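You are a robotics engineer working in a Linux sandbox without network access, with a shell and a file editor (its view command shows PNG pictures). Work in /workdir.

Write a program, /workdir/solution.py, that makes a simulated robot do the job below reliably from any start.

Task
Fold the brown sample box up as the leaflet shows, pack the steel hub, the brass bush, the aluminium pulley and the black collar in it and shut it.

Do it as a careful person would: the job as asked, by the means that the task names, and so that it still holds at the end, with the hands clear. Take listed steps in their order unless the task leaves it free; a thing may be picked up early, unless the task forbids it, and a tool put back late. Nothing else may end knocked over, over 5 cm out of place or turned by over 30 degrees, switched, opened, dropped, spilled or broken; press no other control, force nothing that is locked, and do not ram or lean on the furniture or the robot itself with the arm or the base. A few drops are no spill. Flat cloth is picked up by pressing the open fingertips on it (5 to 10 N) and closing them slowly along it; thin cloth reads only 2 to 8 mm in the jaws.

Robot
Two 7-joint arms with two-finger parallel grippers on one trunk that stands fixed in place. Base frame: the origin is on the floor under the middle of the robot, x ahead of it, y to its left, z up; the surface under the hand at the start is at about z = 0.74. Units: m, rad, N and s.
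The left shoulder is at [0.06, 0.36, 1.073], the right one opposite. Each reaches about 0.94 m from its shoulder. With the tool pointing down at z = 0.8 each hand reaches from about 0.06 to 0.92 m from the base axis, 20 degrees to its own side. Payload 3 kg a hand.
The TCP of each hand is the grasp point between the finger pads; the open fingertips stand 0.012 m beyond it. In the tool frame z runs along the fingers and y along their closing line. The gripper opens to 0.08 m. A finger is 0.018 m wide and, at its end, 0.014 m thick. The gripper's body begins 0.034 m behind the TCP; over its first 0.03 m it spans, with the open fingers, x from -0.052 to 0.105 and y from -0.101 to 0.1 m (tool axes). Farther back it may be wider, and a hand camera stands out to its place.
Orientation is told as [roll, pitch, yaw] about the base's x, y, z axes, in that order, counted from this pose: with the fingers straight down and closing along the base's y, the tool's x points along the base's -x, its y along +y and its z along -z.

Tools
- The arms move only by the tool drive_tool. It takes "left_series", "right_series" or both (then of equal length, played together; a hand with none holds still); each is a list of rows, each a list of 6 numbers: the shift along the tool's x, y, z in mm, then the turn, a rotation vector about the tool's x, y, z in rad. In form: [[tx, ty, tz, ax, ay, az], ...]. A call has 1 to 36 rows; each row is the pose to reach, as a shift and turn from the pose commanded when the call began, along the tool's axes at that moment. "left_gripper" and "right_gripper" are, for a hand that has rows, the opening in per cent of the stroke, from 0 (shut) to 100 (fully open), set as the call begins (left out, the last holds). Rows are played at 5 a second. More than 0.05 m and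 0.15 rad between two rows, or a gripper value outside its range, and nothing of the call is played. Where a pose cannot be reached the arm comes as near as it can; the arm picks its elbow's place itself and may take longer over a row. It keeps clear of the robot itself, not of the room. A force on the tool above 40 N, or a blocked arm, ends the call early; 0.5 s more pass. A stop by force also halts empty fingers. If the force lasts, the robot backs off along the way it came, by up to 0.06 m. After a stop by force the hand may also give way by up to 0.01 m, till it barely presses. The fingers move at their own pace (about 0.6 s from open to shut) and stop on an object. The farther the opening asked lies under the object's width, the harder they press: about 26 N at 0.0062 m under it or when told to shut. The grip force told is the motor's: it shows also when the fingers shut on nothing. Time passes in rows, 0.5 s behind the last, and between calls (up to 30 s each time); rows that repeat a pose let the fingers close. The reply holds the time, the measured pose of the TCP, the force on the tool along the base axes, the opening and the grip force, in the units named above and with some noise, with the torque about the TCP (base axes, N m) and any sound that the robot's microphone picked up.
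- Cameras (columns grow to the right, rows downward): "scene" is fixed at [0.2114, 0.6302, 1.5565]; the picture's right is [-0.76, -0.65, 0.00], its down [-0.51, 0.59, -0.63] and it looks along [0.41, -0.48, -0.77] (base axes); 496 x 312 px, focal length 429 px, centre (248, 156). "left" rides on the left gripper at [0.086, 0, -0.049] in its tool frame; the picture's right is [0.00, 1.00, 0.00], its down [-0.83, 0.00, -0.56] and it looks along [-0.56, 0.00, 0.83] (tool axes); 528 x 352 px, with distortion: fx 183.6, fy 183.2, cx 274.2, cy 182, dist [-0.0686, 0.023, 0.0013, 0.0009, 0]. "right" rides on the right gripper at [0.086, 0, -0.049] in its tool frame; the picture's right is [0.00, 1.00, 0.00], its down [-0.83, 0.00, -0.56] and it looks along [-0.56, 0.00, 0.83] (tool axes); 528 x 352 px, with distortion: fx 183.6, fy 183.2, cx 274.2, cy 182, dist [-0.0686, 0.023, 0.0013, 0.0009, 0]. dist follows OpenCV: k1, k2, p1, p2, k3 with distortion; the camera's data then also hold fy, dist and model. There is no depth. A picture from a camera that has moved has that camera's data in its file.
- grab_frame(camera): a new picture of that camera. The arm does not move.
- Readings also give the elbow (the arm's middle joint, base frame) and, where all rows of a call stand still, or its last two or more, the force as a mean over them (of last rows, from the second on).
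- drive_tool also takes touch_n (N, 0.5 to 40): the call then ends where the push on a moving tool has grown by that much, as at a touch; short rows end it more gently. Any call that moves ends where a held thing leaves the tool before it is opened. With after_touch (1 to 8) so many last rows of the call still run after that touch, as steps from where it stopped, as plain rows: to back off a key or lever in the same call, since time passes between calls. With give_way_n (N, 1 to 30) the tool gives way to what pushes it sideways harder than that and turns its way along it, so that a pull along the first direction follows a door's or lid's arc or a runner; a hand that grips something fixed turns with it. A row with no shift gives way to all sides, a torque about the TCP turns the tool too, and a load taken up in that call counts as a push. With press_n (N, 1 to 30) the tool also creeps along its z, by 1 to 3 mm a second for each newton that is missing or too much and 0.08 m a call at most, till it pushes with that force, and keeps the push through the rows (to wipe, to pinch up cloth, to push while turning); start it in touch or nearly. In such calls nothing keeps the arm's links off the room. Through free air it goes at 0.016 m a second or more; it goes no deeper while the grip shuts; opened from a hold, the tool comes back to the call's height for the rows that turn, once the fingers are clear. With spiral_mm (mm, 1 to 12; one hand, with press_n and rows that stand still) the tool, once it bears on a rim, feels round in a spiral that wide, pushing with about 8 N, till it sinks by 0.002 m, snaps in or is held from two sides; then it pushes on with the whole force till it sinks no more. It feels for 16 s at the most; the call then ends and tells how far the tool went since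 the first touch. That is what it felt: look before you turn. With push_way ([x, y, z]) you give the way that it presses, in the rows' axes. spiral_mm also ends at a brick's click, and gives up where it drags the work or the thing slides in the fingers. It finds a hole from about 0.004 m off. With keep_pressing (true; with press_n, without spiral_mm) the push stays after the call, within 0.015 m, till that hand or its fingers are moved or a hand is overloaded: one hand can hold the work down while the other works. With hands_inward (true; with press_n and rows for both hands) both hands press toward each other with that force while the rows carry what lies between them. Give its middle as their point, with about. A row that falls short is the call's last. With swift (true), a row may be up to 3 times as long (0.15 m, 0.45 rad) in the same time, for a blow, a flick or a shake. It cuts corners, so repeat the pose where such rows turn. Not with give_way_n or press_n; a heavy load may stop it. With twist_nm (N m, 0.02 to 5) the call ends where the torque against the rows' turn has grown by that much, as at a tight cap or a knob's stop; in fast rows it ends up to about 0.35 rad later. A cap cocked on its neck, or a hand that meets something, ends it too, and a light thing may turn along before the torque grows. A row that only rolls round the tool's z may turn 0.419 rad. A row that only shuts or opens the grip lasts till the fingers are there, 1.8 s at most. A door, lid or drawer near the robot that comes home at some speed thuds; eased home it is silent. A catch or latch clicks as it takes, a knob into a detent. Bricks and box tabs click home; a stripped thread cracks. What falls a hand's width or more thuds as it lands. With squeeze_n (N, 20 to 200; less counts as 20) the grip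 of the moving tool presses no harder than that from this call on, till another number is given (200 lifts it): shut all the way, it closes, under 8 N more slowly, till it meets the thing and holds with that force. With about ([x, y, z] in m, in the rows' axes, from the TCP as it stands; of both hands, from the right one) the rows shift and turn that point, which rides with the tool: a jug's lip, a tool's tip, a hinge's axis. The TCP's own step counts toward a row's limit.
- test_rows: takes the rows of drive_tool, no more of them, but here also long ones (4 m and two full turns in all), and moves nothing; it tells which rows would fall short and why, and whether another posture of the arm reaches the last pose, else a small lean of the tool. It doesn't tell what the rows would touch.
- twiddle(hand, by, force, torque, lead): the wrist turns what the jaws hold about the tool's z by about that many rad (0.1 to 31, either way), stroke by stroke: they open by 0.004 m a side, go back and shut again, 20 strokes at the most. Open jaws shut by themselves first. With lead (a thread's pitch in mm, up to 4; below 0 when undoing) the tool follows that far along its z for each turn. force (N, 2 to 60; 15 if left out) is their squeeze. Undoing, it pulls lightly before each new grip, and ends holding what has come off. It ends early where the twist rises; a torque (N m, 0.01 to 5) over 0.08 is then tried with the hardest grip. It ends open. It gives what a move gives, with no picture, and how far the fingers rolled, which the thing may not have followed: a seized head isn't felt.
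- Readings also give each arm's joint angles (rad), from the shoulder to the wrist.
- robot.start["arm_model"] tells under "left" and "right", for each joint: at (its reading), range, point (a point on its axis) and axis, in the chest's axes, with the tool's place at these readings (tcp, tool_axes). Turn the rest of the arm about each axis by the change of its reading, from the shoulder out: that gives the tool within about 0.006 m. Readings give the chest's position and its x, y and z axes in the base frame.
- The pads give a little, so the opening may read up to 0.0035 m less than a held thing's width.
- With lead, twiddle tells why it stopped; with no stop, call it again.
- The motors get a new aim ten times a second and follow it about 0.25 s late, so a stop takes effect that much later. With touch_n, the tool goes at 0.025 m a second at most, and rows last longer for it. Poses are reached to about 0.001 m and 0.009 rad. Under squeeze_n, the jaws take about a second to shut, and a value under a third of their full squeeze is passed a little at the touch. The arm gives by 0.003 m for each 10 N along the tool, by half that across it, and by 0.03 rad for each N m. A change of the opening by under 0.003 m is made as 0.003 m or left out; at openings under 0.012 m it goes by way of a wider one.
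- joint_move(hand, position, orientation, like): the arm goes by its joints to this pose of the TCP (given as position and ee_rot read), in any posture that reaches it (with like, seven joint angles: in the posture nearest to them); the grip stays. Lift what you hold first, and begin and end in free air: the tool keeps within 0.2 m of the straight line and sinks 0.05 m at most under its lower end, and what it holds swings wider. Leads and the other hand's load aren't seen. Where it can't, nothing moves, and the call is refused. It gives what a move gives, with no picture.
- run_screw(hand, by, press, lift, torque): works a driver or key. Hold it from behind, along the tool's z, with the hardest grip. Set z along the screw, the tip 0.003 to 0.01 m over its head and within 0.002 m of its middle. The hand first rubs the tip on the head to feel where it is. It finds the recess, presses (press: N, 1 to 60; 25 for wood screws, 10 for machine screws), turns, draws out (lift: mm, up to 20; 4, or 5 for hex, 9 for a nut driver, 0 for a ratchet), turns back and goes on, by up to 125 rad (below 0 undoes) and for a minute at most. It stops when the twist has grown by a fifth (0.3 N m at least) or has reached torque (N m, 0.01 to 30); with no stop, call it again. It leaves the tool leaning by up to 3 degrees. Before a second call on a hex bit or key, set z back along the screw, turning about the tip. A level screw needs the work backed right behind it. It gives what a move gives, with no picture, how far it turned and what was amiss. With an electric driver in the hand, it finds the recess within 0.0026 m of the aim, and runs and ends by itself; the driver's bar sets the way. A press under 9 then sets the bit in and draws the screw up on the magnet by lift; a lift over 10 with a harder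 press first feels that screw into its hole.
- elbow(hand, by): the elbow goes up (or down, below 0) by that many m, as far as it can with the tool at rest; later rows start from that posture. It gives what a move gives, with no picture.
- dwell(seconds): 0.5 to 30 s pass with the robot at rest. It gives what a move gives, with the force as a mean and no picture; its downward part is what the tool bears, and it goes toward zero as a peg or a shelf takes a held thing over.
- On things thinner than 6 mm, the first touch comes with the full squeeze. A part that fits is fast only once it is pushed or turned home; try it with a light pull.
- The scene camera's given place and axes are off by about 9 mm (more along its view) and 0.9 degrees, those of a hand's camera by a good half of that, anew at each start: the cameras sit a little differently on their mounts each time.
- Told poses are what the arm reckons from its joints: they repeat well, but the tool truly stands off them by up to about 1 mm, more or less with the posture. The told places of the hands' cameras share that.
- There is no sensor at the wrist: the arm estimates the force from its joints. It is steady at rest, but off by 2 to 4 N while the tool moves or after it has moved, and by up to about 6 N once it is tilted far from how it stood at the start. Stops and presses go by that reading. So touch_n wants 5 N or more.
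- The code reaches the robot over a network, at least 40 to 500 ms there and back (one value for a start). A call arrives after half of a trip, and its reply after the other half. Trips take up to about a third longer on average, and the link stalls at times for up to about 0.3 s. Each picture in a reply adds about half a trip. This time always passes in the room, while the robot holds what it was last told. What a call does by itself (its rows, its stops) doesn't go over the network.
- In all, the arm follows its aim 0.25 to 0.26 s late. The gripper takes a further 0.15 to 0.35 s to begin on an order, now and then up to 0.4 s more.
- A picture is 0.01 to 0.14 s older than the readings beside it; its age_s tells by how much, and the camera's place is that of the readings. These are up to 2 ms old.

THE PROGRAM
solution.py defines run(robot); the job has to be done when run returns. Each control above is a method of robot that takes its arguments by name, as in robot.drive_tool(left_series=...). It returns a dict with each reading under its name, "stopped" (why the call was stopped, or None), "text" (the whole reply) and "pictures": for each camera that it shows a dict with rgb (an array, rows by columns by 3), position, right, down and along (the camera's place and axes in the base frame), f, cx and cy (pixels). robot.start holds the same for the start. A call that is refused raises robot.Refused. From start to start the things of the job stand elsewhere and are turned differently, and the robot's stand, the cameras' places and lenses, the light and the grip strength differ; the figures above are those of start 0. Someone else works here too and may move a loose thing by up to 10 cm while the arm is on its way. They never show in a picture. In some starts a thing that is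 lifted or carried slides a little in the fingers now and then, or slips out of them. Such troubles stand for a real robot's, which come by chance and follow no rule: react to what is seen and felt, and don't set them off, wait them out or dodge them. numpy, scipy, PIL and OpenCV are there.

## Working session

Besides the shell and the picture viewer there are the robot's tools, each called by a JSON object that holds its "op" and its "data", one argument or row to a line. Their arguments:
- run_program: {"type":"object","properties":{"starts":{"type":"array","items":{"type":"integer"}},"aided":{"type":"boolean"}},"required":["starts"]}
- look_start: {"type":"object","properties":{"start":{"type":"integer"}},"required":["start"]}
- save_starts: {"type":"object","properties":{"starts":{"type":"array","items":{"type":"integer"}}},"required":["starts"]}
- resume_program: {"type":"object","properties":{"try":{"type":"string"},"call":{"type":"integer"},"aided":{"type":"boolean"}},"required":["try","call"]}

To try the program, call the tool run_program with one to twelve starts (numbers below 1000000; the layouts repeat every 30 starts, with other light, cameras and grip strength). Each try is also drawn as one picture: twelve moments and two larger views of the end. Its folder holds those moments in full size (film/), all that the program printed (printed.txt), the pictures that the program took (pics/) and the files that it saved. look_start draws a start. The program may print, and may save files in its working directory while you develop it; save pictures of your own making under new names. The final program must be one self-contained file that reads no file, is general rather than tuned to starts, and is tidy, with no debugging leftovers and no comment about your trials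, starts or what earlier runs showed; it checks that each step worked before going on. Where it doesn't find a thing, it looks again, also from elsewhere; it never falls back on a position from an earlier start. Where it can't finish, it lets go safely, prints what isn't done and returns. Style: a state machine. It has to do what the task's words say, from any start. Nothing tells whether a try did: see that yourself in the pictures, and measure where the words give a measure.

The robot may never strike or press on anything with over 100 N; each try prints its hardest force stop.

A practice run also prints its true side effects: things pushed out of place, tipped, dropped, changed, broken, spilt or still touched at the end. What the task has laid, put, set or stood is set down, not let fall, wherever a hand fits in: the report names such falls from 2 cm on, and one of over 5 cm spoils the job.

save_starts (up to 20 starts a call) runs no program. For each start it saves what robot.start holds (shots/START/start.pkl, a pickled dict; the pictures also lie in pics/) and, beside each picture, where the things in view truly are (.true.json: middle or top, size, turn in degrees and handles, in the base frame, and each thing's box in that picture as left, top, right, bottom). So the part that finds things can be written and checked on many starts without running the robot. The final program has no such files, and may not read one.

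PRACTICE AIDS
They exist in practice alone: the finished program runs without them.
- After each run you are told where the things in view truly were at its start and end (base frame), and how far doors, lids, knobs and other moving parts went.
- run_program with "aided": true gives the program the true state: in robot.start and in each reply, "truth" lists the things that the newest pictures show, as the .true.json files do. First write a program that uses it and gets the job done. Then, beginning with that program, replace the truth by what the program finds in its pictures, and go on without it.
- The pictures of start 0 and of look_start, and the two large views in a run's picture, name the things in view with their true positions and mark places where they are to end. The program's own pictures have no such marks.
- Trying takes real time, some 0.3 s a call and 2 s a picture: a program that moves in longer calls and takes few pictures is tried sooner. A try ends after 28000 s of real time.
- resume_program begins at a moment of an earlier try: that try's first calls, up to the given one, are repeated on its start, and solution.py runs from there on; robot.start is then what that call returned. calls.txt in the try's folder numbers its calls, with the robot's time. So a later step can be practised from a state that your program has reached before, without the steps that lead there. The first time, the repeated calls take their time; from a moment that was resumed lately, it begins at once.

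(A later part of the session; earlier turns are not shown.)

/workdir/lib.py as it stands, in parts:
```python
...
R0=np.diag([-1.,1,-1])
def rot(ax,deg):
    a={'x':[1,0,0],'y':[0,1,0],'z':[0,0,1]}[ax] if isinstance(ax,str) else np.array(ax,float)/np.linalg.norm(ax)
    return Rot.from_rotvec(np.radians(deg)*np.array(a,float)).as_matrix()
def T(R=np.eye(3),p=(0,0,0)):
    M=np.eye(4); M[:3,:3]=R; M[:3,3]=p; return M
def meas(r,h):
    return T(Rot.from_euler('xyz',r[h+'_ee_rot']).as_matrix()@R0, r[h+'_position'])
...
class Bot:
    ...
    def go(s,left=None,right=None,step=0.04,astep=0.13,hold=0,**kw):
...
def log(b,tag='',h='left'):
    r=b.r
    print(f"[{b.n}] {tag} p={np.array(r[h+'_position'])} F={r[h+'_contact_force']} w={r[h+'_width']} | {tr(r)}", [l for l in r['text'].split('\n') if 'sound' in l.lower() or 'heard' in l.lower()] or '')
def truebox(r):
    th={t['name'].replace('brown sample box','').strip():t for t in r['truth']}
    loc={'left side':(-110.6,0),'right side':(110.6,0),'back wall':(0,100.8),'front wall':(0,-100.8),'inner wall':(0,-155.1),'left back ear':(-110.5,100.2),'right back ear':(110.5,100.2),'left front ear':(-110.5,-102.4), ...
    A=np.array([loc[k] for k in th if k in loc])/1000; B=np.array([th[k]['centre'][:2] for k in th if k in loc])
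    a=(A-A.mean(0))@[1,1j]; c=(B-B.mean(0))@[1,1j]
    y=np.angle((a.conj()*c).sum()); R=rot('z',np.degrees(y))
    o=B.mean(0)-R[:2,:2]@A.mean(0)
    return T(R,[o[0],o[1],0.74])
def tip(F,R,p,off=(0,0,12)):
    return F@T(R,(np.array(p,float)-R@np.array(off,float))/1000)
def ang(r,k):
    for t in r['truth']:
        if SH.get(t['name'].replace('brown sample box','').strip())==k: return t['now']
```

{"op": "run_program", "data": {
  "starts": [13],
  "aided": true
}}

```text
start 13: the program ran to its end; ended at 47 s after 28 calls; force stops 0; side effects: sample box is still touched; picture: runs/009_start13/film.png
truly, at the start (base frame, m): brown sample box middle [0.508, 0.151, 0.741], turned 0.0 degrees; steel hub middle [0.575, -0.122, 0.75], turned 137.0 degrees; brown sample box inside top [0.508, 0.153, 0.743], turned 0.0 degrees; brass bush middle [0.431, -0.043, 0.75], turned -177.0 degrees; aluminium pulley middle [0.55, -0.251, 0.75], turned -21.0 degrees; black collar middle [0.46, -0.185, 0.748], turned 71.0 degrees; brown sample box back wall middle [0.508, 0.252, 0.741], turned to -0.0 degrees (shut 90.0, open 0.0); brown sample box right back ear middle [0.618, 0.252, 0.741], turned to 0.0 degrees (shut 90.0, open 0.0); brown sample box right side middle [0.619, 0.152, 0.741], turned to 0.0 degrees (shut 90.0, open 0.0); brown sample box lid middle [0.508, 0.348, 0.741], turned to 0.0 degrees (shut 90.0, open 0.0); brown sample box right lid wing middle [0.608, 0.351, 0.741], turned to 0.0 degrees (shut 90.0, open 0.0); brown sample box left back ear middle [0.398, 0.251, 0.741], turned to 0.0 degrees (shut 90.0, open 0.0); brown sample box left side middle [0.398, 0.151, 0.741], turned to 0.0 degrees (shut 90.0, open 0.0);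 brown sample box left lid wing middle [0.407, 0.35, 0.741], turned to 0.0 degrees (shut 90.0, open 0.0); brown sample box front wall middle [0.509, 0.051, 0.741], turned to -0.0 degrees (shut 90.0, open 0.0); brown sample box right front ear middle [0.619, 0.049, 0.741], turned to -0.0 degrees (shut 90.0, open 0.0)
truly, at the end (base frame, m): brown sample box middle [0.516, 0.151, 0.742], turned -3.0 degrees; steel hub middle [0.575, -0.122, 0.75], turned 137.0 degrees; brown sample box inside top [0.516, 0.152, 0.743], turned -3.0 degrees; brass bush middle [0.431, -0.043, 0.75], turned -177.0 degrees; aluminium pulley middle [0.55, -0.251, 0.75], turned -21.0 degrees; black collar middle [0.46, -0.185, 0.748], turned 71.0 degrees; brown sample box front wall middle [0.511, 0.05, 0.742], turned to 0.0 degrees (shut 90.0, open 0.0); brown sample box left side middle [0.406, 0.156, 0.742], turned to 0.4 degrees (shut 90.0, open 0.0); brown sample box wall top middle [0.509, 0.023, 0.742], turned to -0.0 degrees (shut 90.0, open 0.0); brown sample box left back ear middle [0.411, 0.257, 0.742], turned to -0.0 degrees (shut 90.0, open 0.0); brown sample box inner wall middle [0.508, -0.004, 0.742], turned to -0.0 degrees (shut 90.0, open 0.0); brown sample box back wall middle [0.521, 0.251, 0.742], turned to -0.0 degrees (shut 90.0, open 0.0); brown sample box left front ear middle [0.4, 0.054, 0.742], turned to 0.0 degrees (shut 90.0, open 0.0); brown sample box right front ear middle [0.621, 0.043, 0.742], turned to 0.1 degrees (shut 90.0, open 0.0); brown sample box right side middle [0.627, 0.145, 0.742], turned to 0.0 degrees (shut 90.0, open 0.0); brown sample box left lid wing middle [0.426, 0.355, 0.742], turned to 0.0 degrees (shut 90.0, open 0.0)
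truly, parts that move: brown sample box back wall turns from 90 (shut) to 0 (open) degrees: -0 at the start, -0.1 to -0 on the way, -0 at the end; brown sample box right back ear turns from 90 (shut) to 0 (open) degrees: 0 at the start, 0 to 0 on the way, 0 at the end; brown sample box right side turns from 90 (shut) to 0 (open) degrees: 0 at the start, 0 to 0 on the way, 0 at the end; brown sample box lid turns from 90 (shut) to 0 (open) degrees: 0 at the start, 0 to 0 on the way, 0 at the end; brown sample box right lid wing turns from 90 (shut) to 0 (open) degrees: 0 at the start, 0 to 0 on the way, 0 at the end; brown sample box left back ear turns from 90 (shut) to 0 (open) degrees: 0 at the start, 0 to 0 on the way, -0 at the end; brown sample box left side turns from 90 (shut) to 0 (open) degrees: 0 at the start, 0 to 5.1 on the way, 0.4 at the end; brown sample box left lid wing turns from 90 (shut) to 0 (open) degrees: 0 at the start, 0 to 0 on the way, 0 at the end
[3] hold p=[0.5092 0.0933 0.7575] F=[-3.5, -0.5, 14.6] w=0.0315 | box[0.509, 0.152, 0.741] y0.0 t0 
box [0.5092 0.1521] 0.2517370094270891
[5] down p=[0.4111 0.197  0.7562] F=[1.9, -2.1, 2.3] w=0.08 | box[0.509, 0.152, 0.741] y0.0 t0 
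[6] (-4, 1.5, 4, 4, 4) p=[0.4176 0.1971 0.7601] F=[-0.2, -2.1, 0.3] w=0.08 | box[0.51, 0.152, 0.741] y0.0 t0 
box [0.5103 0.1524] -0.0698960267071057
[9] down p=[0.4127 0.1975 0.756 ] F=[0.9, -0.5, 0.9] w=0.08 | box[0.51, 0.152, 0.741] y0.0 t0 
[10] (-4, 1.5, 4, 4, 1) p=[0.4189 0.1977 0.7598] F=[0.6, -2.7, -1.1] w=0.08 | box[0.511, 0.153, 0.741] y0.0 t0 
box [0.5109 0.1526] -0.19751538032136073
[13] down p=[0.4133 0.1981 0.7548] F=[0.8, -1.6, 2.0] w=0.08 | box[0.511, 0.153, 0.741] y0.0 t0 
[14] (-3, 1.0, 4, 2, 2) p=[0.4182 0.1985 0.7566] F=[-3.4, -1.5, -1.3] w=0.08 | box[0.513, 0.152, 0.742] y-1.0 t0 Ls=1.8 
box [0.5128 0.152 ] -0.9332162284711418
[17] down p=[0.4166 0.1984 0.7543] F=[-0.5, -1.5, 1.0] w=0.08 | box[0.513, 0.152, 0.742] y-1.0 t0 Ls=1.3 
[18] (-2.5, 1.0, 5, 5, 2) p=[0.4217 0.1993 0.7588] F=[-2.5, 0.8, -1.5] w=0.08 | box[0.515, 0.151, 0.742] y-2.0 t0 Ls=5.1 
[19] 42 12 p=[0.4276 0.1993 0.7656] F=[-0.4, -3.1, -0.8] w=0.08 | box[0.516, 0.151, 0.742] y-3.0 t0 
[20] 38 18 p=[0.432  0.199  0.7716] F=[0.7, -0.5, -1.1] w=0.08 | box[0.516, 0.151, 0.742] y-3.0 t0 
[21] 33 22 p=[0.4365 0.1994 0.7758] F=[-1.4, -2.1, -0.6] w=0.08 | box[0.516, 0.151, 0.742] y-3.0 t0 
[22] 42 18 p=[0.4282 0.1992 0.7715] F=[3.2, -0.4, 1.2] w=0.08 | box[0.516, 0.151, 0.742] y-3.0 t0 
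[23] 25 22 p=[0.4449 0.199  0.7758] F=[-1.0, -1.3, 0.4] w=0.08 | box[0.516, 0.151, 0.742] y-3.0 t0 
[24] 40 22 p=[0.4296 0.199  0.7762] F=[1.0, -0.3, 0.6] w=0.08 | box[0.516, 0.151, 0.742] y-3.0 t0 
[25] 12 30 p=[0.458  0.1981 0.7838] F=[0.1, -0.1, -1.9] w=0.08 | box[0.516, 0.151, 0.742] y-3.0 t0 
[26] 40 30 p=[0.4301 0.1992 0.7837] F=[2.1, -0.6, -0.7] w=0.08 | box[0.516, 0.151, 0.742] y-3.0 t0 
[27] 2 32 p=[0.4676 0.1974 0.7855] F=[-1.3, -1.1, 0.2] w=0.08 | box[0.516, 0.151, 0.742] y-3.0 t0 
[28] 40 32 p=[0.4294 0.1993 0.7856] F=[1.8, -1.4, 0.7] w=0.08 | box[0.516, 0.151, 0.742] y-3.0 t0
```

```bash
cd /workdir; sed -i "s/w={r\[h+'_width'\]} |/w={r[h+'_width']} g={r[h+'_finger_force']} |/" lib.py; cat > solution.py <<'EOF'
import sys; sys.path.insert(0,'/workdir')
from lib import *
def run(robot):
    b=Bot(robot)
    for w0,dw,zp,t0 in [(62,6,-2,-1.0),(62,10,-4,-0.5),(78,8,-3,-0.5)]:
        B=truebox(b.r); print('box',B[:2,3],np.degrees(np.arctan2(B[1,0],B[0,0])))
        H=B@T(rot('z',90),[-0.0865,0,0])
        uc=48.5+1.5-w0/2
        def pose(z,tilt,w):
            # outer bottom corner of the inner finger stays put
            return tip(H,rot('x',tilt)@rot('z',180)@R0,[0,uc-w/2-12,z],(0,w/2+12,12))
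        b.go(left=pose(30,t0,w0),left_gripper=w0/.8)
        b.go(left=pose(7,t0,w0)); b.go(left=pose(zp,t0,w0),step=0.002,hold=2); log(b,'press'); print(b.r['left_ee_rot'],b.r['left_ft_torque'])
        w=w0-dw
        b.go(left=pose(zp,t0,w0),hold=3,left_gripper=w/.8); log(b,'close')
        for t in [2,4,7,11,16,22,28]:
            b.go(left=pose(zp,t,w),astep=0.02); log(b,f'tilt {t}')
            if t>3 and ang(b.r,'Ls')<1: break
        else: break
        b.go(left=pose(30,t,w))
    else: return
    b.go(left=pose(zp,t,w),hold=3,left_gripper=100); log(b,'open')
    b.go(left=pose(50,t,w)); log(b,'up')
EOF
```

```text
(no output)
```

{"op": "run_program", "data": {
  "starts": [13],
  "aided": true
}}

```text
start 13: the program ran to its end; ended at 23 s after 13 calls; force stops 0; side effects: none; picture: runs/010_start13/film.png
truly, at the start (base frame, m): brown sample box middle [0.508, 0.151, 0.741], turned 0.0 degrees; steel hub middle [0.575, -0.122, 0.75], turned 137.0 degrees; brown sample box inside top [0.508, 0.153, 0.743], turned 0.0 degrees; brass bush middle [0.431, -0.043, 0.75], turned -177.0 degrees; aluminium pulley middle [0.55, -0.251, 0.75], turned -21.0 degrees; black collar middle [0.46, -0.185, 0.748], turned 71.0 degrees; brown sample box back wall middle [0.508, 0.252, 0.741], turned to -0.0 degrees (shut 90.0, open 0.0); brown sample box right back ear middle [0.618, 0.252, 0.741], turned to 0.0 degrees (shut 90.0, open 0.0); brown sample box right side middle [0.619, 0.152, 0.741], turned to 0.0 degrees (shut 90.0, open 0.0); brown sample box lid middle [0.508, 0.348, 0.741], turned to 0.0 degrees (shut 90.0, open 0.0); brown sample box right lid wing middle [0.608, 0.351, 0.741], turned to 0.0 degrees (shut 90.0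, open 0.0); brown sample box left back ear middle [0.398, 0.251, 0.741], turned to 0.0 degrees (shut 90.0, open 0.0); brown sample box left side middle [0.398, 0.151, 0.741], turned to 0.0 degrees (shut 90.0, open 0.0); brown sample box left lid wing middle [0.407, 0.35, 0.741], turned to 0.0 degrees (shut 90.0, open 0.0); brown sample box front wall middle [0.509, 0.051, 0.741], turned to -0.0 degrees (shut 90.0, open 0.0); brown sample box right front ear middle [0.619, 0.049, 0.741], turned to -0.0 degrees (shut 90.0, open 0.0)
truly, at the end (base frame, m): brown sample box middle [0.521, 0.151, 0.742], turned 1.0 degrees; steel hub middle [0.575, -0.122, 0.75], turned 137.0 degrees; brown sample box inside top [0.521, 0.153, 0.743], turned 1.0 degrees; brass bush middle [0.431, -0.043, 0.75], turned -177.0 degrees; aluminium pulley middle [0.55, -0.251, 0.75], turned -21.0 degrees; black collar middle [0.46, -0.185, 0.748], turned 71.0 degrees; brown sample box left side middle [0.41, 0.15, 0.742], turned to 1.3 degrees (shut 90.0, open 0.0); brown sample box left back ear middle [0.409, 0.25, 0.742], turned to 0.0 degrees (shut 90.0, open 0.0); brown sample box left front ear middle [0.411, 0.048, 0.742], turned to 0.0 degrees (shut 90.0, open 0.0); brown sample box back wall middle [0.52, 0.252, 0.742], turned to -0.0 degrees (shut 90.0, open 0.0); brown sample box front wall middle [0.522, 0.051, 0.742], turned to 0.0 degrees (shut 90.0, open 0.0); brown sample box wall top middle [0.522, 0.023, 0.742], turned to -0.0 degrees (shut 90.0, open 0.0); brown sample box inner wall middle [0.522, -0.004, 0.742], turned to -0.0 degrees (shut 90.0, open 0.0); brown sample box left lid wing middle [0.418, 0.35, 0.742], turned to 0.0 degrees (shut 90.0, open 0.0); brown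 sample box right side middle [0.631, 0.153, 0.742], turned to 0.0 degrees (shut 90.0, open 0.0); brown sample box lid middle [0.519, 0.348, 0.742], turned to 0.0 degrees (shut 90.0, open 0.0)
truly, parts that move: brown sample box back wall turns from 90 (shut) to 0 (open) degrees: -0 at the start, -0 to -0 on the way, -0 at the end; brown sample box right back ear turns from 90 (shut) to 0 (open) degrees: 0 at the start, 0 to 0 on the way, 0 at the end; brown sample box right side turns from 90 (shut) to 0 (open) degrees: 0 at the start, 0 to 0 on the way, 0 at the end; brown sample box lid turns from 90 (shut) to 0 (open) degrees: 0 at the start, 0 to 0 on the way, 0 at the end; brown sample box right lid wing turns from 90 (shut) to 0 (open) degrees: 0 at the start, 0 to 0 on the way, 0 at the end; brown sample box left back ear turns from 90 (shut) to 0 (open) degrees: 0 at the start, 0 to 0 on the way, 0 at the end; brown sample box left side turns from 90 (shut) to 0 (open) degrees: 0 at the start, 0 to 1.4 on the way, 1.3 at the end; brown sample box left lid wing turns from 90 (shut) to 0 (open) degrees: 0 at the start, 0 to 0 on the way, 0 at the end
box [0.5084 0.1513] 0.2156153709560471
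[3] press p=[0.403  0.1506 0.7537] F=[-4.4, 0.4, 13.8] w=0.0614 g=0.1 | box[0.509, 0.151, 0.741] y0.0 t0 
[0.028, -0.002, -1.566] [-0.06, -0.46, 0.0]
[4] close p=[0.4034 0.1505 0.7536] F=[-2.7, -0.7, 13.2] w=0.0594 g=7.8 | box[0.508, 0.151, 0.741] y0.0 t0 
[5] tilt 2 p=[0.4042 0.1509 0.7554] F=[-0.4, 0.4, 9.2] w=0.0566 g=0.4 | box[0.51, 0.152, 0.741] y0.0 t0 Ls=1.4 
[6] tilt 4 p=[0.4049 0.1507 0.7565] F=[-0.2, -1.3, 9.3] w=0.0562 g=0.0 | box[0.51, 0.152, 0.741] y0.0 t0 Ls=1.4 
[7] tilt 7 p=[0.4057 0.1508 0.7583] F=[-0.1, -0.2, 8.6] w=0.0562 g=0.1 | box[0.51, 0.152, 0.741] y0.0 t0 Ls=1.4 
[8] tilt 11 p=[0.4069 0.1506 0.7611] F=[0.3, -2.5, 7.9] w=0.056 g=0.0 | box[0.51, 0.151, 0.741] y0.0 t0 Ls=1.4 
[9] tilt 16 p=[0.4088 0.1506 0.7643] F=[0.0, -0.3, 11.1] w=0.0557 g=0.0 | box[0.51, 0.151, 0.741] y0.0 t0 Ls=1.4 
[10] tilt 22 p=[0.4112 0.1505 0.7681] F=[-0.7, -1.9, 11.4] w=0.0555 g=0.0 | box[0.51, 0.151, 0.741] y0.0 t0 Ls=1.4 
[11] tilt 28 p=[0.4146 0.1504 0.7713] F=[-2.2, -2.0, 13.2] w=0.055 g=0.0 | box[0.51, 0.151, 0.741] y0.0 t0 Ls=1.4 
[12] open p=[0.4151 0.1497 0.776 ] F=[-3.2, -3.0, 10.9] w=0.0786 g=0.0 | box[0.521, 0.151, 0.741] y1.0 t0 Ls=1.3 
[13] up p=[0.4125 0.1511 0.8189] F=[1.7, -0.8, -0.6] w=0.08 g=0.1 | box[0.521, 0.151, 0.742] y1.0 t0 Ls=1.3
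```

```bash
cd /workdir; cat > solution.py <<'EOF'
import sys; sys.path.insert(0,'/workdir')
from lib import *
def run(robot):
    b=Bot(robot)
    for w0,dw,zp,t0 in [(62,8,-5,-0.5),(62,11,-6,-1),(78,8,-5,-0.5)]:
        B=truebox(b.r); print('box',B[:2,3],np.degrees(np.arctan2(B[1,0],B[0,0])))
        H=B@T(rot('z',90),[-0.0865,0,0])
        uc=48.5+1.5-w0/2
        def pose(z,tilt,w):
            return tip(H,rot('x',tilt)@rot('z',180)@R0,[0,uc-w/2-12,z],(0,w/2+12,12))
        b.go(left=pose(30,t0,w0),left_gripper=w0/.8)
        b.go(left=pose(7,t0,w0)); b.go(left=pose(zp,t0,w0),step=0.002,hold=2); log(b,'press'); print(b.r['left_ee_rot'],b.r['left_ft_torque'])
        w=w0-dw
        b.go(left=pose(zp,t0,w0),hold=3,left_gripper=w/.8); log(b,'close')
        for t in [0.5,1.5,2.5,3.5,5,7,11,16,22,28]:
            b.go(left=pose(zp,t,w),astep=0.01); log(b,f'tilt {t} {b.r["left_ee_rot"][0]}')
            if t>4 and ang(b.r,'Ls')<t/2: break
        else: break
        b.go(left=pose(30,t,w))
    else: return
    b.go(left=pose(zp,t,w),hold=3,left_gripper=100); log(b,'open')
    b.go(left=pose(50,t,w)); log(b,'up')
EOF
```

```text
(no output)
```

{"op": "run_program", "data": {
  "starts": [13],
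  "aided": true
}}

```text
start 13: the program ran to its end; ended at 58 s after 37 calls; force stops 0; side effects: none; picture: runs/011_start13/film.png
truly, at the start (base frame, m): brown sample box middle [0.508, 0.151, 0.741], turned 0.0 degrees; steel hub middle [0.575, -0.122, 0.75], turned 137.0 degrees; brown sample box inside top [0.508, 0.153, 0.743], turned 0.0 degrees; brass bush middle [0.431, -0.043, 0.75], turned -177.0 degrees; aluminium pulley middle [0.55, -0.251, 0.75], turned -21.0 degrees; black collar middle [0.46, -0.185, 0.748], turned 71.0 degrees; brown sample box back wall middle [0.508, 0.252, 0.741], turned to -0.0 degrees (shut 90.0, open 0.0); brown sample box right back ear middle [0.618, 0.252, 0.741], turned to 0.0 degrees (shut 90.0, open 0.0); brown sample box right side middle [0.619, 0.152, 0.741], turned to 0.0 degrees (shut 90.0, open 0.0); brown sample box lid middle [0.508, 0.348, 0.741], turned to 0.0 degrees (shut 90.0, open 0.0); brown sample box right lid wing middle [0.608, 0.351, 0.741], turned to 0.0 degrees (shut 90.0, open 0.0); brown sample box left back ear middle [0.398, 0.251, 0.741], turned to 0.0 degrees (shut 90.0, open 0.0); brown sample box left side middle [0.398, 0.151, 0.741], turned to 0.0 degrees (shut 90.0, open 0.0); brown sample box left lid wing middle [0.407, 0.35, 0.741], turned to 0.0 degrees (shut 90.0, open 0.0); brown sample box front wall middle [0.509, 0.051, 0.741], turned to -0.0 degrees (shut 90.0, open 0.0); brown sample box right front ear middle [0.619, 0.049, 0.741], turned to -0.0 degrees (shut 90.0, open 0.0)
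truly, at the end (base frame, m): brown sample box middle [0.51, 0.151, 0.742], turned 0.0 degrees; steel hub middle [0.575, -0.122, 0.75], turned 137.0 degrees; brown sample box inside top [0.51, 0.153, 0.743], turned 0.0 degrees; brass bush middle [0.431, -0.043, 0.75], turned -177.0 degrees; aluminium pulley middle [0.55, -0.251, 0.75], turned -21.0 degrees; black collar middle [0.46, -0.185, 0.748], turned 71.0 degrees; brown sample box left side middle [0.399, 0.15, 0.742], turned to 0.4 degrees (shut 90.0, open 0.0); brown sample box left back ear middle [0.399, 0.251, 0.742], turned to 0.0 degrees (shut 90.0, open 0.0); brown sample box left front ear middle [0.4, 0.048, 0.742], turned to 0.0 degrees (shut 90.0, open 0.0); brown sample box front wall middle [0.511, 0.05, 0.742], turned to 0.1 degrees (shut 90.0, open 0.0); brown sample box back wall middle [0.509, 0.252, 0.742], turned to 0.0 degrees (shut 90.0, open 0.0); brown sample box wall top middle [0.511, 0.023, 0.742], turned to 0.0 degrees (shut 90.0, open 0.0); brown sample box inner wall middle [0.511, -0.004, 0.742], turned to 0.0 degrees (shut 90.0, open 0.0); brown sample box left lid wing middle [0.408, 0.35, 0.742], turned to 0.0 degrees (shut 90.0, open 0.0); brown sample box right side middle [0.621, 0.152, 0.742], turned to 0.0 degrees (shut 90.0, open 0.0); brown sample box lid middle [0.508, 0.347, 0.742], turned to -0.0 degrees (shut 90.0, open 0.0)
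truly, parts that move: brown sample box back wall turns from 90 (shut) to 0 (open) degrees: -0 at the start, -0 to 0.1 on the way, 0 at the end; brown sample box right back ear turns from 90 (shut) to 0 (open) degrees: 0 at the start, 0 to 0 on the way, 0 at the end; brown sample box right side turns from 90 (shut) to 0 (open) degrees: 0 at the start, 0 to 0 on the way, 0 at the end; brown sample box lid turns from 90 (shut) to 0 (open) degrees: 0 at the start, -0.1 to 0 on the way, -0 at the end; brown sample box right lid wing turns from 90 (shut) to 0 (open) degrees: 0 at the start, 0 to 0 on the way, 0 at the end; brown sample box left back ear turns from 90 (shut) to 0 (open) degrees: 0 at the start, 0 to 0 on the way, 0 at the end; brown sample box left side turns from 90 (shut) to 0 (open) degrees: 0 at the start, 0 to 14.7 on the way, 0.4 at the end; brown sample box left lid wing turns from 90 (shut) to 0 (open) degrees: 0 at the start, 0 to 0 on the way, 0 at the end
602] F=[-3.9, 2.0, 14.9] w=0.0581 g=10.6 | box[0.509, 0.151, 0.741] y0.0 t0 Ls=14.7 
[12] tilt 16 -0.255 p=[0.4101 0.1499 0.7631] F=[1.3, 1.3, 15.5] w=0.0533 g=0.0 | box[0.508, 0.15, 0.741] y0.0 t0 
box [0.5066 0.1505] 0.14430902286705843
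[16] press p=[0.4013 0.1501 0.7535] F=[-4.5, 0.2, 24.4] w=0.0614 g=0.2 | box[0.507, 0.15, 0.741] y0.0 t0 
[0.033, 0.0, -1.569] [0.22, 0.01, 0.16]
[17] close p=[0.4025 0.1499 0.7536] F=[-1.9, 3.4, 24.5] w=0.0533 g=5.0 | box[0.511, 0.151, 0.741] y1.0 t0 
[18] tilt 0.5 0.014 p=[0.4027 0.1501 0.7542] F=[-4.2, 2.8, 21.1] w=0.0531 g=4.9 | box[0.511, 0.151, 0.741] y1.0 t0 Ls=1.5 
[19] tilt 1.5 0.002 p=[0.4029 0.15   0.7546] F=[-3.3, -0.2, 21.1] w=0.0531 g=4.3 | box[0.511, 0.151, 0.741] y1.0 t0 Ls=2.3 
[20] tilt 2.5 -0.018 p=[0.4034 0.1496 0.7551] F=[-2.0, -2.6, 17.4] w=0.0531 g=4.8 | box[0.511, 0.151, 0.741] y1.0 t0 Ls=3.6 
[21] tilt 3.5 -0.035 p=[0.4036 0.1496 0.7556] F=[-3.0, -1.4, 17.3] w=0.0531 g=4.7 | box[0.511, 0.151, 0.741] y1.0 t0 Ls=4.8 
[22] tilt 5 -0.059 p=[0.4038 0.1496 0.7563] F=[-3.4, -1.0, 17.1] w=0.053 g=4.5 | box[0.511, 0.151, 0.741] y1.0 t0 Ls=6.4 
[23] tilt 7 -0.094 p=[0.4047 0.1498 0.7574] F=[-2.8, -1.0, 17.9] w=0.053 g=4.0 | box[0.511, 0.151, 0.741] y1.0 t0 Ls=8.7 
[24] tilt 11 -0.166 p=[0.4065 0.1498 0.7596] F=[-0.2, -3.2, 16.0] w=0.0507 g=0.1 | box[0.511, 0.151, 0.741] y1.0 t0 
box [0.5096 0.1511] 0.40840469239525123
[28] press p=[0.4124 0.1502 0.7535] F=[-3.2, 2.1, 18.3] w=0.0779 g=0.0 | box[0.51, 0.151, 0.741] y0.0 t0 
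[0.028, 0.002, -1.562] [-0.06, -0.5, 0.16]
[29] close p=[0.4129 0.1499 0.7535] F=[-2.3, 2.1, 17.6] w=0.072 g=5.7 | box[0.512, 0.151, 0.741] y1.0 t0 
[30] tilt 0.5 0.019 p=[0.413  0.15   0.7538] F=[-1.8, 1.5, 16.3] w=0.072 g=5.6 | box[0.512, 0.151, 0.741] y1.0 t0 Ls=0.9 
[31] tilt 1.5 -0.003 p=[0.4133 0.1498 0.7546] F=[-2.4, 1.8, 15.9] w=0.0718 g=5.7 | box[0.512, 0.151, 0.741] y1.0 t0 Ls=2.8 
[32] tilt 2.5 -0.016 p=[0.4135 0.1498 0.7551] F=[-1.3, 2.1, 15.3] w=0.0718 g=5.1 | box[0.512, 0.151, 0.741] y1.0 t0 Ls=4.0 
[33] tilt 3.5 -0.035 p=[0.4138 0.1498 0.7561] F=[-1.7, 1.2, 16.8] w=0.0718 g=5.3 | box[0.512, 0.151, 0.741] y1.0 t0 Ls=5.6 
[34] tilt 5 -0.06 p=[0.4141 0.1498 0.7569] F=[-2.3, 1.7, 16.4] w=0.0717 g=4.9 | box[0.512, 0.151, 0.741] y1.0 t0 Ls=7.7 
[35] tilt 7 -0.093 p=[0.4146 0.1498 0.7582] F=[-1.7, 2.2, 12.8] w=0.0715 g=4.5 | box[0.512, 0.151, 0.741] y1.0 t0 Ls=10.2 
[36] tilt 11 -0.166 p=[0.4168 0.1497 0.7613] F=[-0.7, -2.6, 13.1] w=0.0691 g=0.1 | box[0.511, 0.151, 0.741] y1.0 t0
```

```bash
cd /workdir; head -13 runs/011_start13/printed.txt | cut -c1-200
```

```text
box [0.5084 0.1513] 0.2156153709560471
[3] press p=[0.4034 0.1508 0.7535] F=[-3.8, 6.2, 20.5] w=0.0613 g=0.1 | box[0.509, 0.151, 0.741] y0.0 t0 
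[0.03, -0.002, -1.559] [-0.04, -0.45, 0.13]
[4] close p=[0.4035 0.1504 0.7536] F=[-3.8, 2.5, 21.6] w=0.0589 g=12.9 | box[0.509, 0.151, 0.741] y0.0 t0 
[5] tilt 0.5 0.018 p=[0.4036 0.1504 0.754 ] F=[-2.7, 3.4, 19.1] w=0.0589 g=12.6 | box[0.509, 0.151, 0.741] y0.0 t0 Ls=1.0 
[6] tilt 1.5 -0.002 p=[0.404  0.1504 0.7547] F=[-2.8, 2.5, 18.7] w=0.0589 g=12.3 | box[0.509, 0.151, 0.741] y0.0 t0 Ls=2.4 
[7] tilt 2.5 -0.017 p=[0.4042 0.1504 0.7552] F=[-2.1, 0.4, 17.6] w=0.0589 g=12.7 | box[0.509, 0.151, 0.741] y0.0 t0 Ls=3.6 
[8] tilt 3.5 -0.035 p=[0.4045 0.1502 0.7558] F=[-3.3, 0.6, 16.5] w=0.0587 g=13.0 | box[0.509, 0.151, 0.741] y0.0 t0 Ls=4.9 
[9] tilt 5 -0.061 p=[0.4048 0.1501 0.7568] F=[-3.7, 2.0, 16.2] w=0.0586 g=12.1 | box[0.509, 0.151, 0.741] y0.0 t0 Ls=6.8 
[10] tilt 7 -0.098 p=[0.4055 0.1501 0.7579] F=[-3.5, 0.6, 15.0] w=0.0586 g=12.0 | box[0.509, 0.151, 0.741] y0.0 t0 Ls=9.6 
[11] tilt 11 -0.166 p=[0.4069 0.1501 0.7602] F=[-3.9, 2.0, 14.9] w=0.0581 g=10.6 | box[0.509, 0.151, 0.741] y0.0 t0 Ls=14.7 
[12] tilt 16 -0.255 p=[0.4101 0.1499 0.7631] F=[1.3, 1.3, 15.5] w=0.0533 g=0.0 | box[0.508, 0.15, 0.741] y0.0 t0 
box [0.5066 0.1505] 0.14430902286705843
```

```bash
cd /workdir; cat > solution.py <<'EOF'
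import sys; sys.path.insert(0,'/workdir')
from lib import *
def run(robot):
    b=Bot(robot)
    for w0,dw,zp,t0 in [(56,8,-7,-1.0),(56,10,-8,-1.0)]:
        B=truebox(b.r); print('box',B[:2,3],np.degrees(np.arctan2(B[1,0],B[0,0])))
        H=B@T(rot('z',90),[-0.0865,0,0])
        uc=48.5+1.5-w0/2
        def pose(z,tilt,w):
            return tip(H,rot('x',tilt)@rot('z',180)@R0,[0,uc-w/2-12,z],(0,w/2+12,12))
        b.go(left=pose(30,t0,w0),left_gripper=w0/.8)
        b.go(left=pose(7,t0,w0)); b.go(left=pose(zp,t0,w0),step=0.002,hold=2); log(b,'press'); print(b.r['left_ee_rot'],b.r['left_ft_torque'])
        wc=w0-dw
        b.go(left=pose(zp,t0,w0),hold=3,left_gripper=wc/.8); log(b,'close')
        w=b.r['left_width']*1000
        for t in [3,7,10,12,14,16,18,21,24,28,32]:
            kw={}
            if b.r['left_finger_force']<11: wc-=3; kw=dict(left_gripper=wc/.8)
            b.go(left=pose(zp,t,w),astep=0.02,**kw); log(b,f'tilt {t} {b.r["left_ee_rot"][0]}')
            if t>4 and ang(b.r,'Ls')<t/2: break
        else: break
        b.go(left=pose(30,t,w))
    else: return
    b.go(left=pose(4,t,w),hold=3); log(b,'unload')
    b.go(left=pose(4,t,w),hold=3,left_gripper=100); log(b,'open')
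    b.go(left=pose(50,t,w)); log(b,'up')
EOF
```

```text
(no output)
```

{"op": "run_program", "data": {
  "starts": [13],
  "aided": true
}}

```text
start 13: the program ran to its end; ended at 49 s after 28 calls; force stops 0; side effects: none; picture: runs/012_start13/film.png
truly, at the start (base frame, m): brown sample box middle [0.508, 0.151, 0.741], turned 0.0 degrees; steel hub middle [0.575, -0.122, 0.75], turned 137.0 degrees; brown sample box inside top [0.508, 0.153, 0.743], turned 0.0 degrees; brass bush middle [0.431, -0.043, 0.75], turned -177.0 degrees; aluminium pulley middle [0.55, -0.251, 0.75], turned -21.0 degrees; black collar middle [0.46, -0.185, 0.748], turned 71.0 degrees; brown sample box back wall middle [0.508, 0.252, 0.741], turned to -0.0 degrees (shut 90.0, open 0.0); brown sample box right back ear middle [0.618, 0.252, 0.741], turned to 0.0 degrees (shut 90.0, open 0.0); brown sample box right side middle [0.619, 0.152, 0.741], turned to 0.0 degrees (shut 90.0, open 0.0); brown sample box lid middle [0.508, 0.348, 0.741], turned to 0.0 degrees (shut 90.0, open 0.0); brown sample box right lid wing middle [0.608, 0.351, 0.741], turned to 0.0 degrees (shut 90.0, open 0.0); brown sample box left back ear middle [0.398, 0.251, 0.741], turned to 0.0 degrees (shut 90.0, open 0.0); brown sample box left side middle [0.398, 0.151, 0.741], turned to 0.0 degrees (shut 90.0, open 0.0); brown sample box left lid wing middle [0.407, 0.35, 0.741], turned to 0.0 degrees (shut 90.0, open 0.0); brown sample box front wall middle [0.509, 0.051, 0.741], turned to -0.0 degrees (shut 90.0, open 0.0); brown sample box right front ear middle [0.619, 0.049, 0.741], turned to -0.0 degrees (shut 90.0, open 0.0)
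truly, at the end (base frame, m): brown sample box middle [0.523, 0.151, 0.742], turned 1.0 degrees; steel hub middle [0.575, -0.122, 0.75], turned 137.0 degrees; brown sample box inside top [0.523, 0.153, 0.743], turned 1.0 degrees; brass bush middle [0.431, -0.043, 0.75], turned -177.0 degrees; aluminium pulley middle [0.55, -0.251, 0.75], turned -21.0 degrees; black collar middle [0.46, -0.185, 0.748], turned 71.0 degrees; brown sample box left side middle [0.412, 0.149, 0.747], turned to 12.6 degrees (shut 90.0, open 0.0); brown sample box left back ear middle [0.411, 0.25, 0.747], turned to 0.0 degrees (shut 90.0, open 0.0); brown sample box left front ear middle [0.414, 0.047, 0.747], turned to 0.0 degrees (shut 90.0, open 0.0); brown sample box back wall middle [0.521, 0.252, 0.742], turned to -0.0 degrees (shut 90.0, open 0.0); brown sample box front wall middle [0.524, 0.051, 0.742], turned to 0.1 degrees (shut 90.0, open 0.0); brown sample box wall top middle [0.525, 0.023, 0.742], turned to 0.0 degrees (shut 90.0, open 0.0); brown sample box inner wall middle [0.525, -0.004, 0.742], turned to 0.0 degrees (shut 90.0, open 0.0); brown sample box left lid wing middle [0.419, 0.349, 0.742], turned to 0.0 degrees (shut 90.0, open 0.0); brown sample box right side middle [0.633, 0.153, 0.742], turned to 0.0 degrees (shut 90.0, open 0.0); brown sample box lid middle [0.519, 0.348, 0.742], turned to 0.0 degrees (shut 90.0, open 0.0)
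truly, parts that move: brown sample box back wall turns from 90 (shut) to 0 (open) degrees: -0 at the start, -0 to -0 on the way, -0 at the end; brown sample box right back ear turns from 90 (shut) to 0 (open) degrees: 0 at the start, 0 to 0 on the way, 0 at the end; brown sample box right side turns from 90 (shut) to 0 (open) degrees: 0 at the start, 0 to 0 on the way, 0 at the end; brown sample box lid turns from 90 (shut) to 0 (open) degrees: 0 at the start, 0 to 0 on the way, 0 at the end; brown sample box right lid wing turns from 90 (shut) to 0 (open) degrees: 0 at the start, 0 to 0 on the way, 0 at the end; brown sample box left back ear turns from 90 (shut) to 0 (open) degrees: 0 at the start, 0 to 0 on the way, 0 at the end; brown sample box left side turns from 90 (shut) to 0 (open) degrees: 0 at the start, 0 to 38.9 on the way, 12.6 at the end; brown sample box left lid wing turns from 90 (shut) to 0 (open) degrees: 0 at the start, 0 to 0 on the way, 0 at the end
.1506 0.7554] F=[-4.4, 3.5, 21.5] w=0.0525 g=13.1 | box[0.51, 0.151, 0.741] y0.0 t0 Ls=4.0 
[6] tilt 7 -0.096 p=[0.4032 0.1505 0.7574] F=[-4.7, 0.3, 20.4] w=0.0522 g=12.7 | box[0.51, 0.151, 0.741] y0.0 t0 Ls=8.6 
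[7] tilt 10 -0.143 p=[0.4041 0.1504 0.7589] F=[-7.1, -0.2, 23.0] w=0.0522 g=12.6 | box[0.51, 0.151, 0.741] y0.0 t0 Ls=11.7 
[8] tilt 12 -0.18 p=[0.4048 0.1503 0.7599] F=[-5.6, 0.2, 19.1] w=0.0518 g=11.6 | box[0.51, 0.151, 0.741] y0.0 t0 Ls=14.4 
[9] tilt 14 -0.215 p=[0.4054 0.1503 0.7611] F=[-3.6, -1.6, 17.5] w=0.0518 g=11.2 | box[0.51, 0.151, 0.741] y0.0 t0 Ls=16.8 
[10] tilt 16 -0.25 p=[0.4061 0.1503 0.7624] F=[-3.3, -2.9, 20.7] w=0.0515 g=11.0 | box[0.51, 0.151, 0.741] y0.0 t0 Ls=19.3 
[11] tilt 18 -0.288 p=[0.4086 0.1503 0.763 ] F=[-2.0, 0.0, 18.0] w=0.0462 g=0.0 | box[0.509, 0.151, 0.741] y0.0 t0 Ls=3.3 
box [0.5078 0.1509] 0.03901322501257817
[15] press p=[0.3999 0.1508 0.7534] F=[-5.5, 3.6, 29.4] w=0.0546 g=0.1 | box[0.508, 0.151, 0.741] y0.0 t0 Ls=3.3 
[0.035, 0.0, -1.564] [0.18, -0.34, 0.15]
[16] close p=[0.3997 0.1505 0.7534] F=[-5.3, 3.0, 29.9] w=0.0525 g=16.4 | box[0.508, 0.15, 0.741] y0.0 t0 Ls=3.3 
[17] tilt 3 -0.023 p=[0.4003 0.1506 0.7551] F=[-5.6, 3.3, 24.2] w=0.0523 g=15.7 | box[0.508, 0.15, 0.741] y0.0 t0 Ls=7.2 
[18] tilt 7 -0.092 p=[0.4016 0.1505 0.7572] F=[-6.3, 1.6, 23.3] w=0.0522 g=14.9 | box[0.508, 0.15, 0.741] y0.0 t0 Ls=11.9 
[19] tilt 10 -0.143 p=[0.4026 0.1504 0.7585] F=[-5.5, 2.2, 24.2] w=0.0518 g=14.7 | box[0.508, 0.15, 0.741] y0.0 t0 Ls=15.5 
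[20] tilt 12 -0.18 p=[0.4032 0.1502 0.7599] F=[-5.7, 0.6, 24.9] w=0.0518 g=13.4 | box[0.508, 0.15, 0.741] y0.0 t0 Ls=18.1 
[21] tilt 14 -0.211 p=[0.4041 0.15   0.7609] F=[-7.7, 0.4, 23.0] w=0.0515 g=13.7 | box[0.508, 0.15, 0.741] y0.0 t0 Ls=20.4 
[22] tilt 16 -0.246 p=[0.4048 0.1502 0.7619] F=[-5.9, 1.6, 24.0] w=0.0514 g=13.8 | box[0.508, 0.15, 0.741] y0.0 t0 Ls=23.0 
[23] tilt 18 -0.283 p=[0.4058 0.15   0.7631] F=[-6.2, 1.7, 24.2] w=0.051 g=12.7 | box[0.508, 0.15, 0.741] y0.0 t0 Ls=25.9 
[24] tilt 21 -0.337 p=[0.4071 0.15   0.7651] F=[-6.5, -0.5, 26.1] w=0.0506 g=11.4 | box[0.508, 0.15, 0.741] y0.0 t0 Ls=30.0 
[25] tilt 24 -0.387 p=[0.4088 0.1501 0.7665] F=[-5.9, -0.9, 25.0] w=0.0501 g=9.7 | box[0.508, 0.15, 0.741] y0.0 t0 Ls=34.1 
[26] tilt 28 -0.464 p=[0.4095 0.1501 0.7685] F=[-8.3, -0.8, 26.9] w=0.0467 g=10.9 | box[0.509, 0.15, 0.741] y0.0 t0 Ls=38.9 
[27] tilt 32 -0.546 p=[0.4115 0.1501 0.7683] F=[-4.2, -1.7, 21.0] w=0.0366 g=0.1 | box[0.522, 0.151, 0.742] y1.0 t0 Ls=8.3
```

```bash
cd /workdir; cat > solution.py <<'EOF'
import sys; sys.path.insert(0,'/workdir')
from lib import *
def run(robot):
    b=Bot(robot)
    for w0,dw,zp,t0,pitch in [(58,8,-4,-1.5,25),(58,8,-5,-1.5,25)]:
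        B=truebox(b.r); print('box',B[:2,3],np.degrees(np.arctan2(B[1,0],B[0,0])))
        H=B@T(rot('z',90),[-0.0865,0,0])
        uc=48.5+1.5-w0/2
        def pose(z,tilt,w):
            return tip(H,rot('x',tilt)@rot('z',180)@rot('y',pitch)@R0,[0,uc-w/2-10,z],(-8.5,w/2+10,11.4))
        b.go(left=pose(30,t0,w0),left_gripper=w0/.8)
        b.go(left=pose(7,t0,w0)); b.go(left=pose(zp,t0,w0),step=0.002,hold=2); log(b,'press'); print(np.linalg.inv(H)@meas(b.r,'left')@[-.0085,w0/2000,.0114,1],np.linalg.inv(H)@meas(b.r,'left')@[-.0085,-w0/2000,.0114,1],b.r['left_ft_torque'])
        wc=w0-dw
        b.go(left=pose(zp,t0,w0),hold=3,left_gripper=wc/.8); log(b,'close')
        w=b.r['left_width']*1000
        for t in [10,20,28]:
            kw={}
            if b.r['left_finger_force']<9: wc-=3; kw=dict(left_gripper=wc/.8)
            b.go(left=pose(zp,t,w),astep=0.06,**kw); log(b,f'tilt {t}')
            if t>4 and ang(b.r,'Ls')<t/2: break
        else: break
        b.go(left=pose(30,t,w))
    else: return
    b.go(left=pose(5,t,w),hold=1); log(b,'unload')
    b.go(left=pose(5,t,w),hold=3,left_gripper=100); log(b,'open')
    b.go(left=pose(60,t,w)); log(b,'up')
    B=truebox(b.r)
    Rr=rot('z',180)@rot('y',-10)@R0
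    H=B@T(rot('z',90),[-0.0865,0,0])
    def pose(u,z): return tip(H,rot('z',180)@R0,[0,u,z],(0,-10,12))
    b.go(left=pose(70,60),left_gripper=25)
    b.go(right=tip(B,Rr,[80,0,120],(8.8,0,12)),right_gripper=100)
    b.go(right=tip(B,Rr,[75,0,8],(8.8,0,12))); b.go(right=tip(B,Rr,[75,0,-3],(8.8,0,12)),step=0.003); log(b,'hold','right')
EOF
```

```text
(no output)
```

{"op": "run_program", "data": {
  "starts": [13],
  "aided": true
}}

```text
start 13: the program ran to its end; ended at 31 s after 14 calls; force stops 1, the hardest at 40 N; side effects: none; picture: runs/013_start13/film.png
truly, at the start (base frame, m): brown sample box middle [0.508, 0.151, 0.741], turned 0.0 degrees; steel hub middle [0.575, -0.122, 0.75], turned 137.0 degrees; brown sample box inside top [0.508, 0.153, 0.743], turned 0.0 degrees; brass bush middle [0.431, -0.043, 0.75], turned -177.0 degrees; aluminium pulley middle [0.55, -0.251, 0.75], turned -21.0 degrees; black collar middle [0.46, -0.185, 0.748], turned 71.0 degrees; brown sample box back wall middle [0.508, 0.252, 0.741], turned to -0.0 degrees (shut 90.0, open 0.0); brown sample box right back ear middle [0.618, 0.252, 0.741], turned to 0.0 degrees (shut 90.0, open 0.0); brown sample box right side middle [0.619, 0.152, 0.741], turned to 0.0 degrees (shut 90.0, open 0.0); brown sample box lid middle [0.508, 0.348, 0.741], turned to 0.0 degrees (shut 90.0, open 0.0); brown sample box right lid wing middle [0.608, 0.351, 0.741], turned to 0.0 degrees (shut 90.0, open 0.0); brown sample box left back ear middle [0.398, 0.251, 0.741], turned to 0.0 degrees (shut 90.0, open 0.0); brown sample box left side middle [0.398, 0.151, 0.741], turned to 0.0 degrees (shut 90.0, open 0.0); brown sample box left lid wing middle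 [0.407, 0.35, 0.741], turned to 0.0 degrees (shut 90.0, open 0.0); brown sample box front wall middle [0.509, 0.051, 0.741], turned to -0.0 degrees (shut 90.0, open 0.0); brown sample box right front ear middle [0.619, 0.049, 0.741], turned to -0.0 degrees (shut 90.0, open 0.0)
truly, at the end (base frame, m): brown sample box middle [0.508, 0.15, 0.742], turned 0.0 degrees; steel hub middle [0.575, -0.122, 0.75], turned 137.0 degrees; brown sample box inside top [0.508, 0.151, 0.743], turned 0.0 degrees; brass bush middle [0.431, -0.044, 0.75], turned -177.0 degrees; aluminium pulley middle [0.55, -0.251, 0.75], turned -21.0 degrees; black collar middle [0.46, -0.185, 0.748], turned 71.0 degrees; brown sample box left side middle [0.398, 0.15, 0.743], turned to 3.1 degrees (shut 90.0, open 0.0); brown sample box left back ear middle [0.398, 0.25, 0.743], turned to 0.2 degrees (shut 90.0, open 0.0); brown sample box left front ear middle [0.398, 0.047, 0.743], turned to 0.0 degrees (shut 90.0, open 0.0); brown sample box back wall middle [0.508, 0.251, 0.742], turned to -0.0 degrees (shut 90.0, open 0.0); brown sample box front wall middle [0.509, 0.049, 0.742], turned to 0.1 degrees (shut 90.0, open 0.0); brown sample box wall top middle [0.509, 0.022, 0.742], turned to 0.0 degrees (shut 90.0, open 0.0); brown sample box inner wall middle [0.509, -0.005, 0.742], turned to 0.0 degrees (shut 90.0, open 0.0); brown sample box left lid wing middle [0.408, 0.349, 0.742], turned to 0.0 degrees (shut 90.0, open 0.0); brown sample box right side middle [0.619, 0.15, 0.742], turned to 0.0 degrees (shut 90.0, open 0.0); brown sample box lid middle [0.508, 0.346, 0.741], turned to 0.0 degrees (shut 90.0, open 0.0)
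truly, parts that move: brown sample box back wall turns from 90 (shut) to 0 (open) degrees: -0 at the start, -0 to 0.1 on the way, -0 at the end; brown sample box right back ear turns from 90 (shut) to 0 (open) degrees: 0 at the start, 0 to 0 on the way, 0 at the end; brown sample box right side turns from 90 (shut) to 0 (open) degrees: 0 at the start, 0 to 0 on the way, 0 at the end; brown sample box lid turns from 90 (shut) to 0 (open) degrees: 0 at the start, -0.1 to 0 on the way, 0 at the end; brown sample box right lid wing turns from 90 (shut) to 0 (open) degrees: 0 at the start, 0 to 0 on the way, 0 at the end; brown sample box left back ear turns from 90 (shut) to 0 (open) degrees: 0 at the start, 0 to 0.2 on the way, 0.2 at the end; brown sample box left side turns from 90 (shut) to 0 (open) degrees: 0 at the start, 0 to 12.9 on the way, 3.1 at the end; brown sample box left lid wing turns from 90 (shut) to 0 (open) degrees: 0 at the start, 0 to 0 on the way, 0 at the end
box [0.5084 0.1513] 0.2156153709560471
[3] press p=[0.4013 0.1536 0.7559] F=[-2.4, 4.6, 23.1] w=0.0574 g=0.0 | box[0.509, 0.151, 0.741] y0.0 t0 
[-0.     -0.0089  0.003   1.    ] [-0.0003  0.0491  0.001   1.    ] [-0.27, -0.14, 0.06]
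[4] close p=[0.4008 0.1532 0.7559] F=[-4.5, 3.3, 26.8] w=0.055 g=13.2 | box[0.508, 0.151, 0.741] y0.0 t0 
[5] tilt 10 p=[0.4045 0.1528 0.7617] F=[-5.1, 1.1, 16.0] w=0.0542 g=11.8 | box[0.508, 0.151, 0.741] y0.0 t0 Ls=12.8 
STOPPED stopped in row 3 (left hand): the force on the tool passed its limit at 40 N (the readings are from after the stop); the commanded pose is now the measured one
[6] tilt 20 p=[0.4064 0.1525 0.7642] F=[1.9, -1.5, 2.0] w=0.0542 g=0.0 | box[0.51, 0.15, 0.741] y0.0 t0 
box [0.5101 0.1506] 0.3152116730437598
[10] press p=[0.4022 0.1535 0.7561] F=[-4.7, 6.2, 28.5] w=0.057 g=0.0 | box[0.51, 0.151, 0.741] y0.0 t0 
[ 0.0008 -0.0081  0.0031  1.    ] [0.0004 0.0499 0.0012 1.    ] [-0.06, -0.14, 0.15]
[11] close p=[0.4028 0.1525 0.756 ] F=[-1.5, 4.8, 28.6] w=0.0546 g=13.1 | box[0.51, 0.15, 0.741] y0.0 t0 
[12] tilt 10 p=[0.4063 0.1527 0.7614] F=[-4.3, 1.6, 23.8] w=0.0541 g=12.1 | box[0.51, 0.15, 0.741] y0.0 t0 Ls=12.9 
[13] tilt 20 p=[0.4122 0.1525 0.7666] F=[0.9, 1.3, 19.8] w=0.0483 g=0.1 | box[0.51, 0.149, 0.741] y0.0 t0 Ls=3.1
```

```bash
cd /workdir; cat > solution.py <<'EOF'
import sys; sys.path.insert(0,'/workdir')
from lib import *
def run(robot):
    b=Bot(robot)
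    def frame():
        B=truebox(b.r); return B@T(rot('z',90),[-0.0865,0,0])
    def lift(w0,dw,zp,t0,tilts,gmin):
        H=frame(); L=48.5*np.cos(np.radians(ang(b.r,'Ls')))
        uc=L+2-w0/2
        def pose(z,tilt,w):
            return tip(H,rot('x',tilt)@rot('z',180)@R0,[0,uc-w0/2-10,z],(0,w/2+12,12))
        b.go(left=pose(25,t0,w0-4),left_gripper=w0/.8)
        b.go(left=pose(7,t0,w0-4)); b.go(left=pose(zp,t0,w0-4),step=0.002,hold=1); log(b,'press')
        wc=w0-dw
        b.go(left=pose(zp,t0,w0-4),hold=2,left_gripper=wc/.8); log(b,'close')
        for t in tilts:
            kw={}; w=b.r['left_width']*1000
            if b.r['left_finger_force']<gmin: wc-=3; kw=dict(left_gripper=wc/.8); w-=1
            b.go(left=pose(zp,t,w),astep=0.03,**kw); log(b,f'tilt {t} {b.r["left_ft_torque"][1]}')
            if b.r['left_finger_force']<1: break
        b.go(left=pose(4.5,t,w)); log(b,'unload')
        b.go(left=pose(4.5,t,w),hold=2,left_gripper=100); log(b,'open')
        b.go(left=pose(40,t,w)); log(b,'up')
    lift(66,8,-4,-1,[5,9,12,15],0)
    lift(78,9,-4,-1,[5,10,14,18,21,24,27,30],9)
    if ang(b.r,'Ls')<22: return
    H=frame()
    def pose(u,z,a=0): return tip(H@T(rot('x',a),[0,0,.0015]),rot('z',180)@R0,[0,u,z-1.5])
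    b.go(left=pose(20,60),left_gripper=100); b.go(left=pose(20,6.5)); log(b,'around')
    for w in [50,35,20,8,0]:
        b.go(left=pose(max(0,w/2-5),6.5),left_gripper=w/.8,hold=2); log(b,f'w {w}')
    b.go(left=pose(0,6.5),left_gripper=30,hold=2); log(b,'open')
EOF
```

```text
(no output)
```

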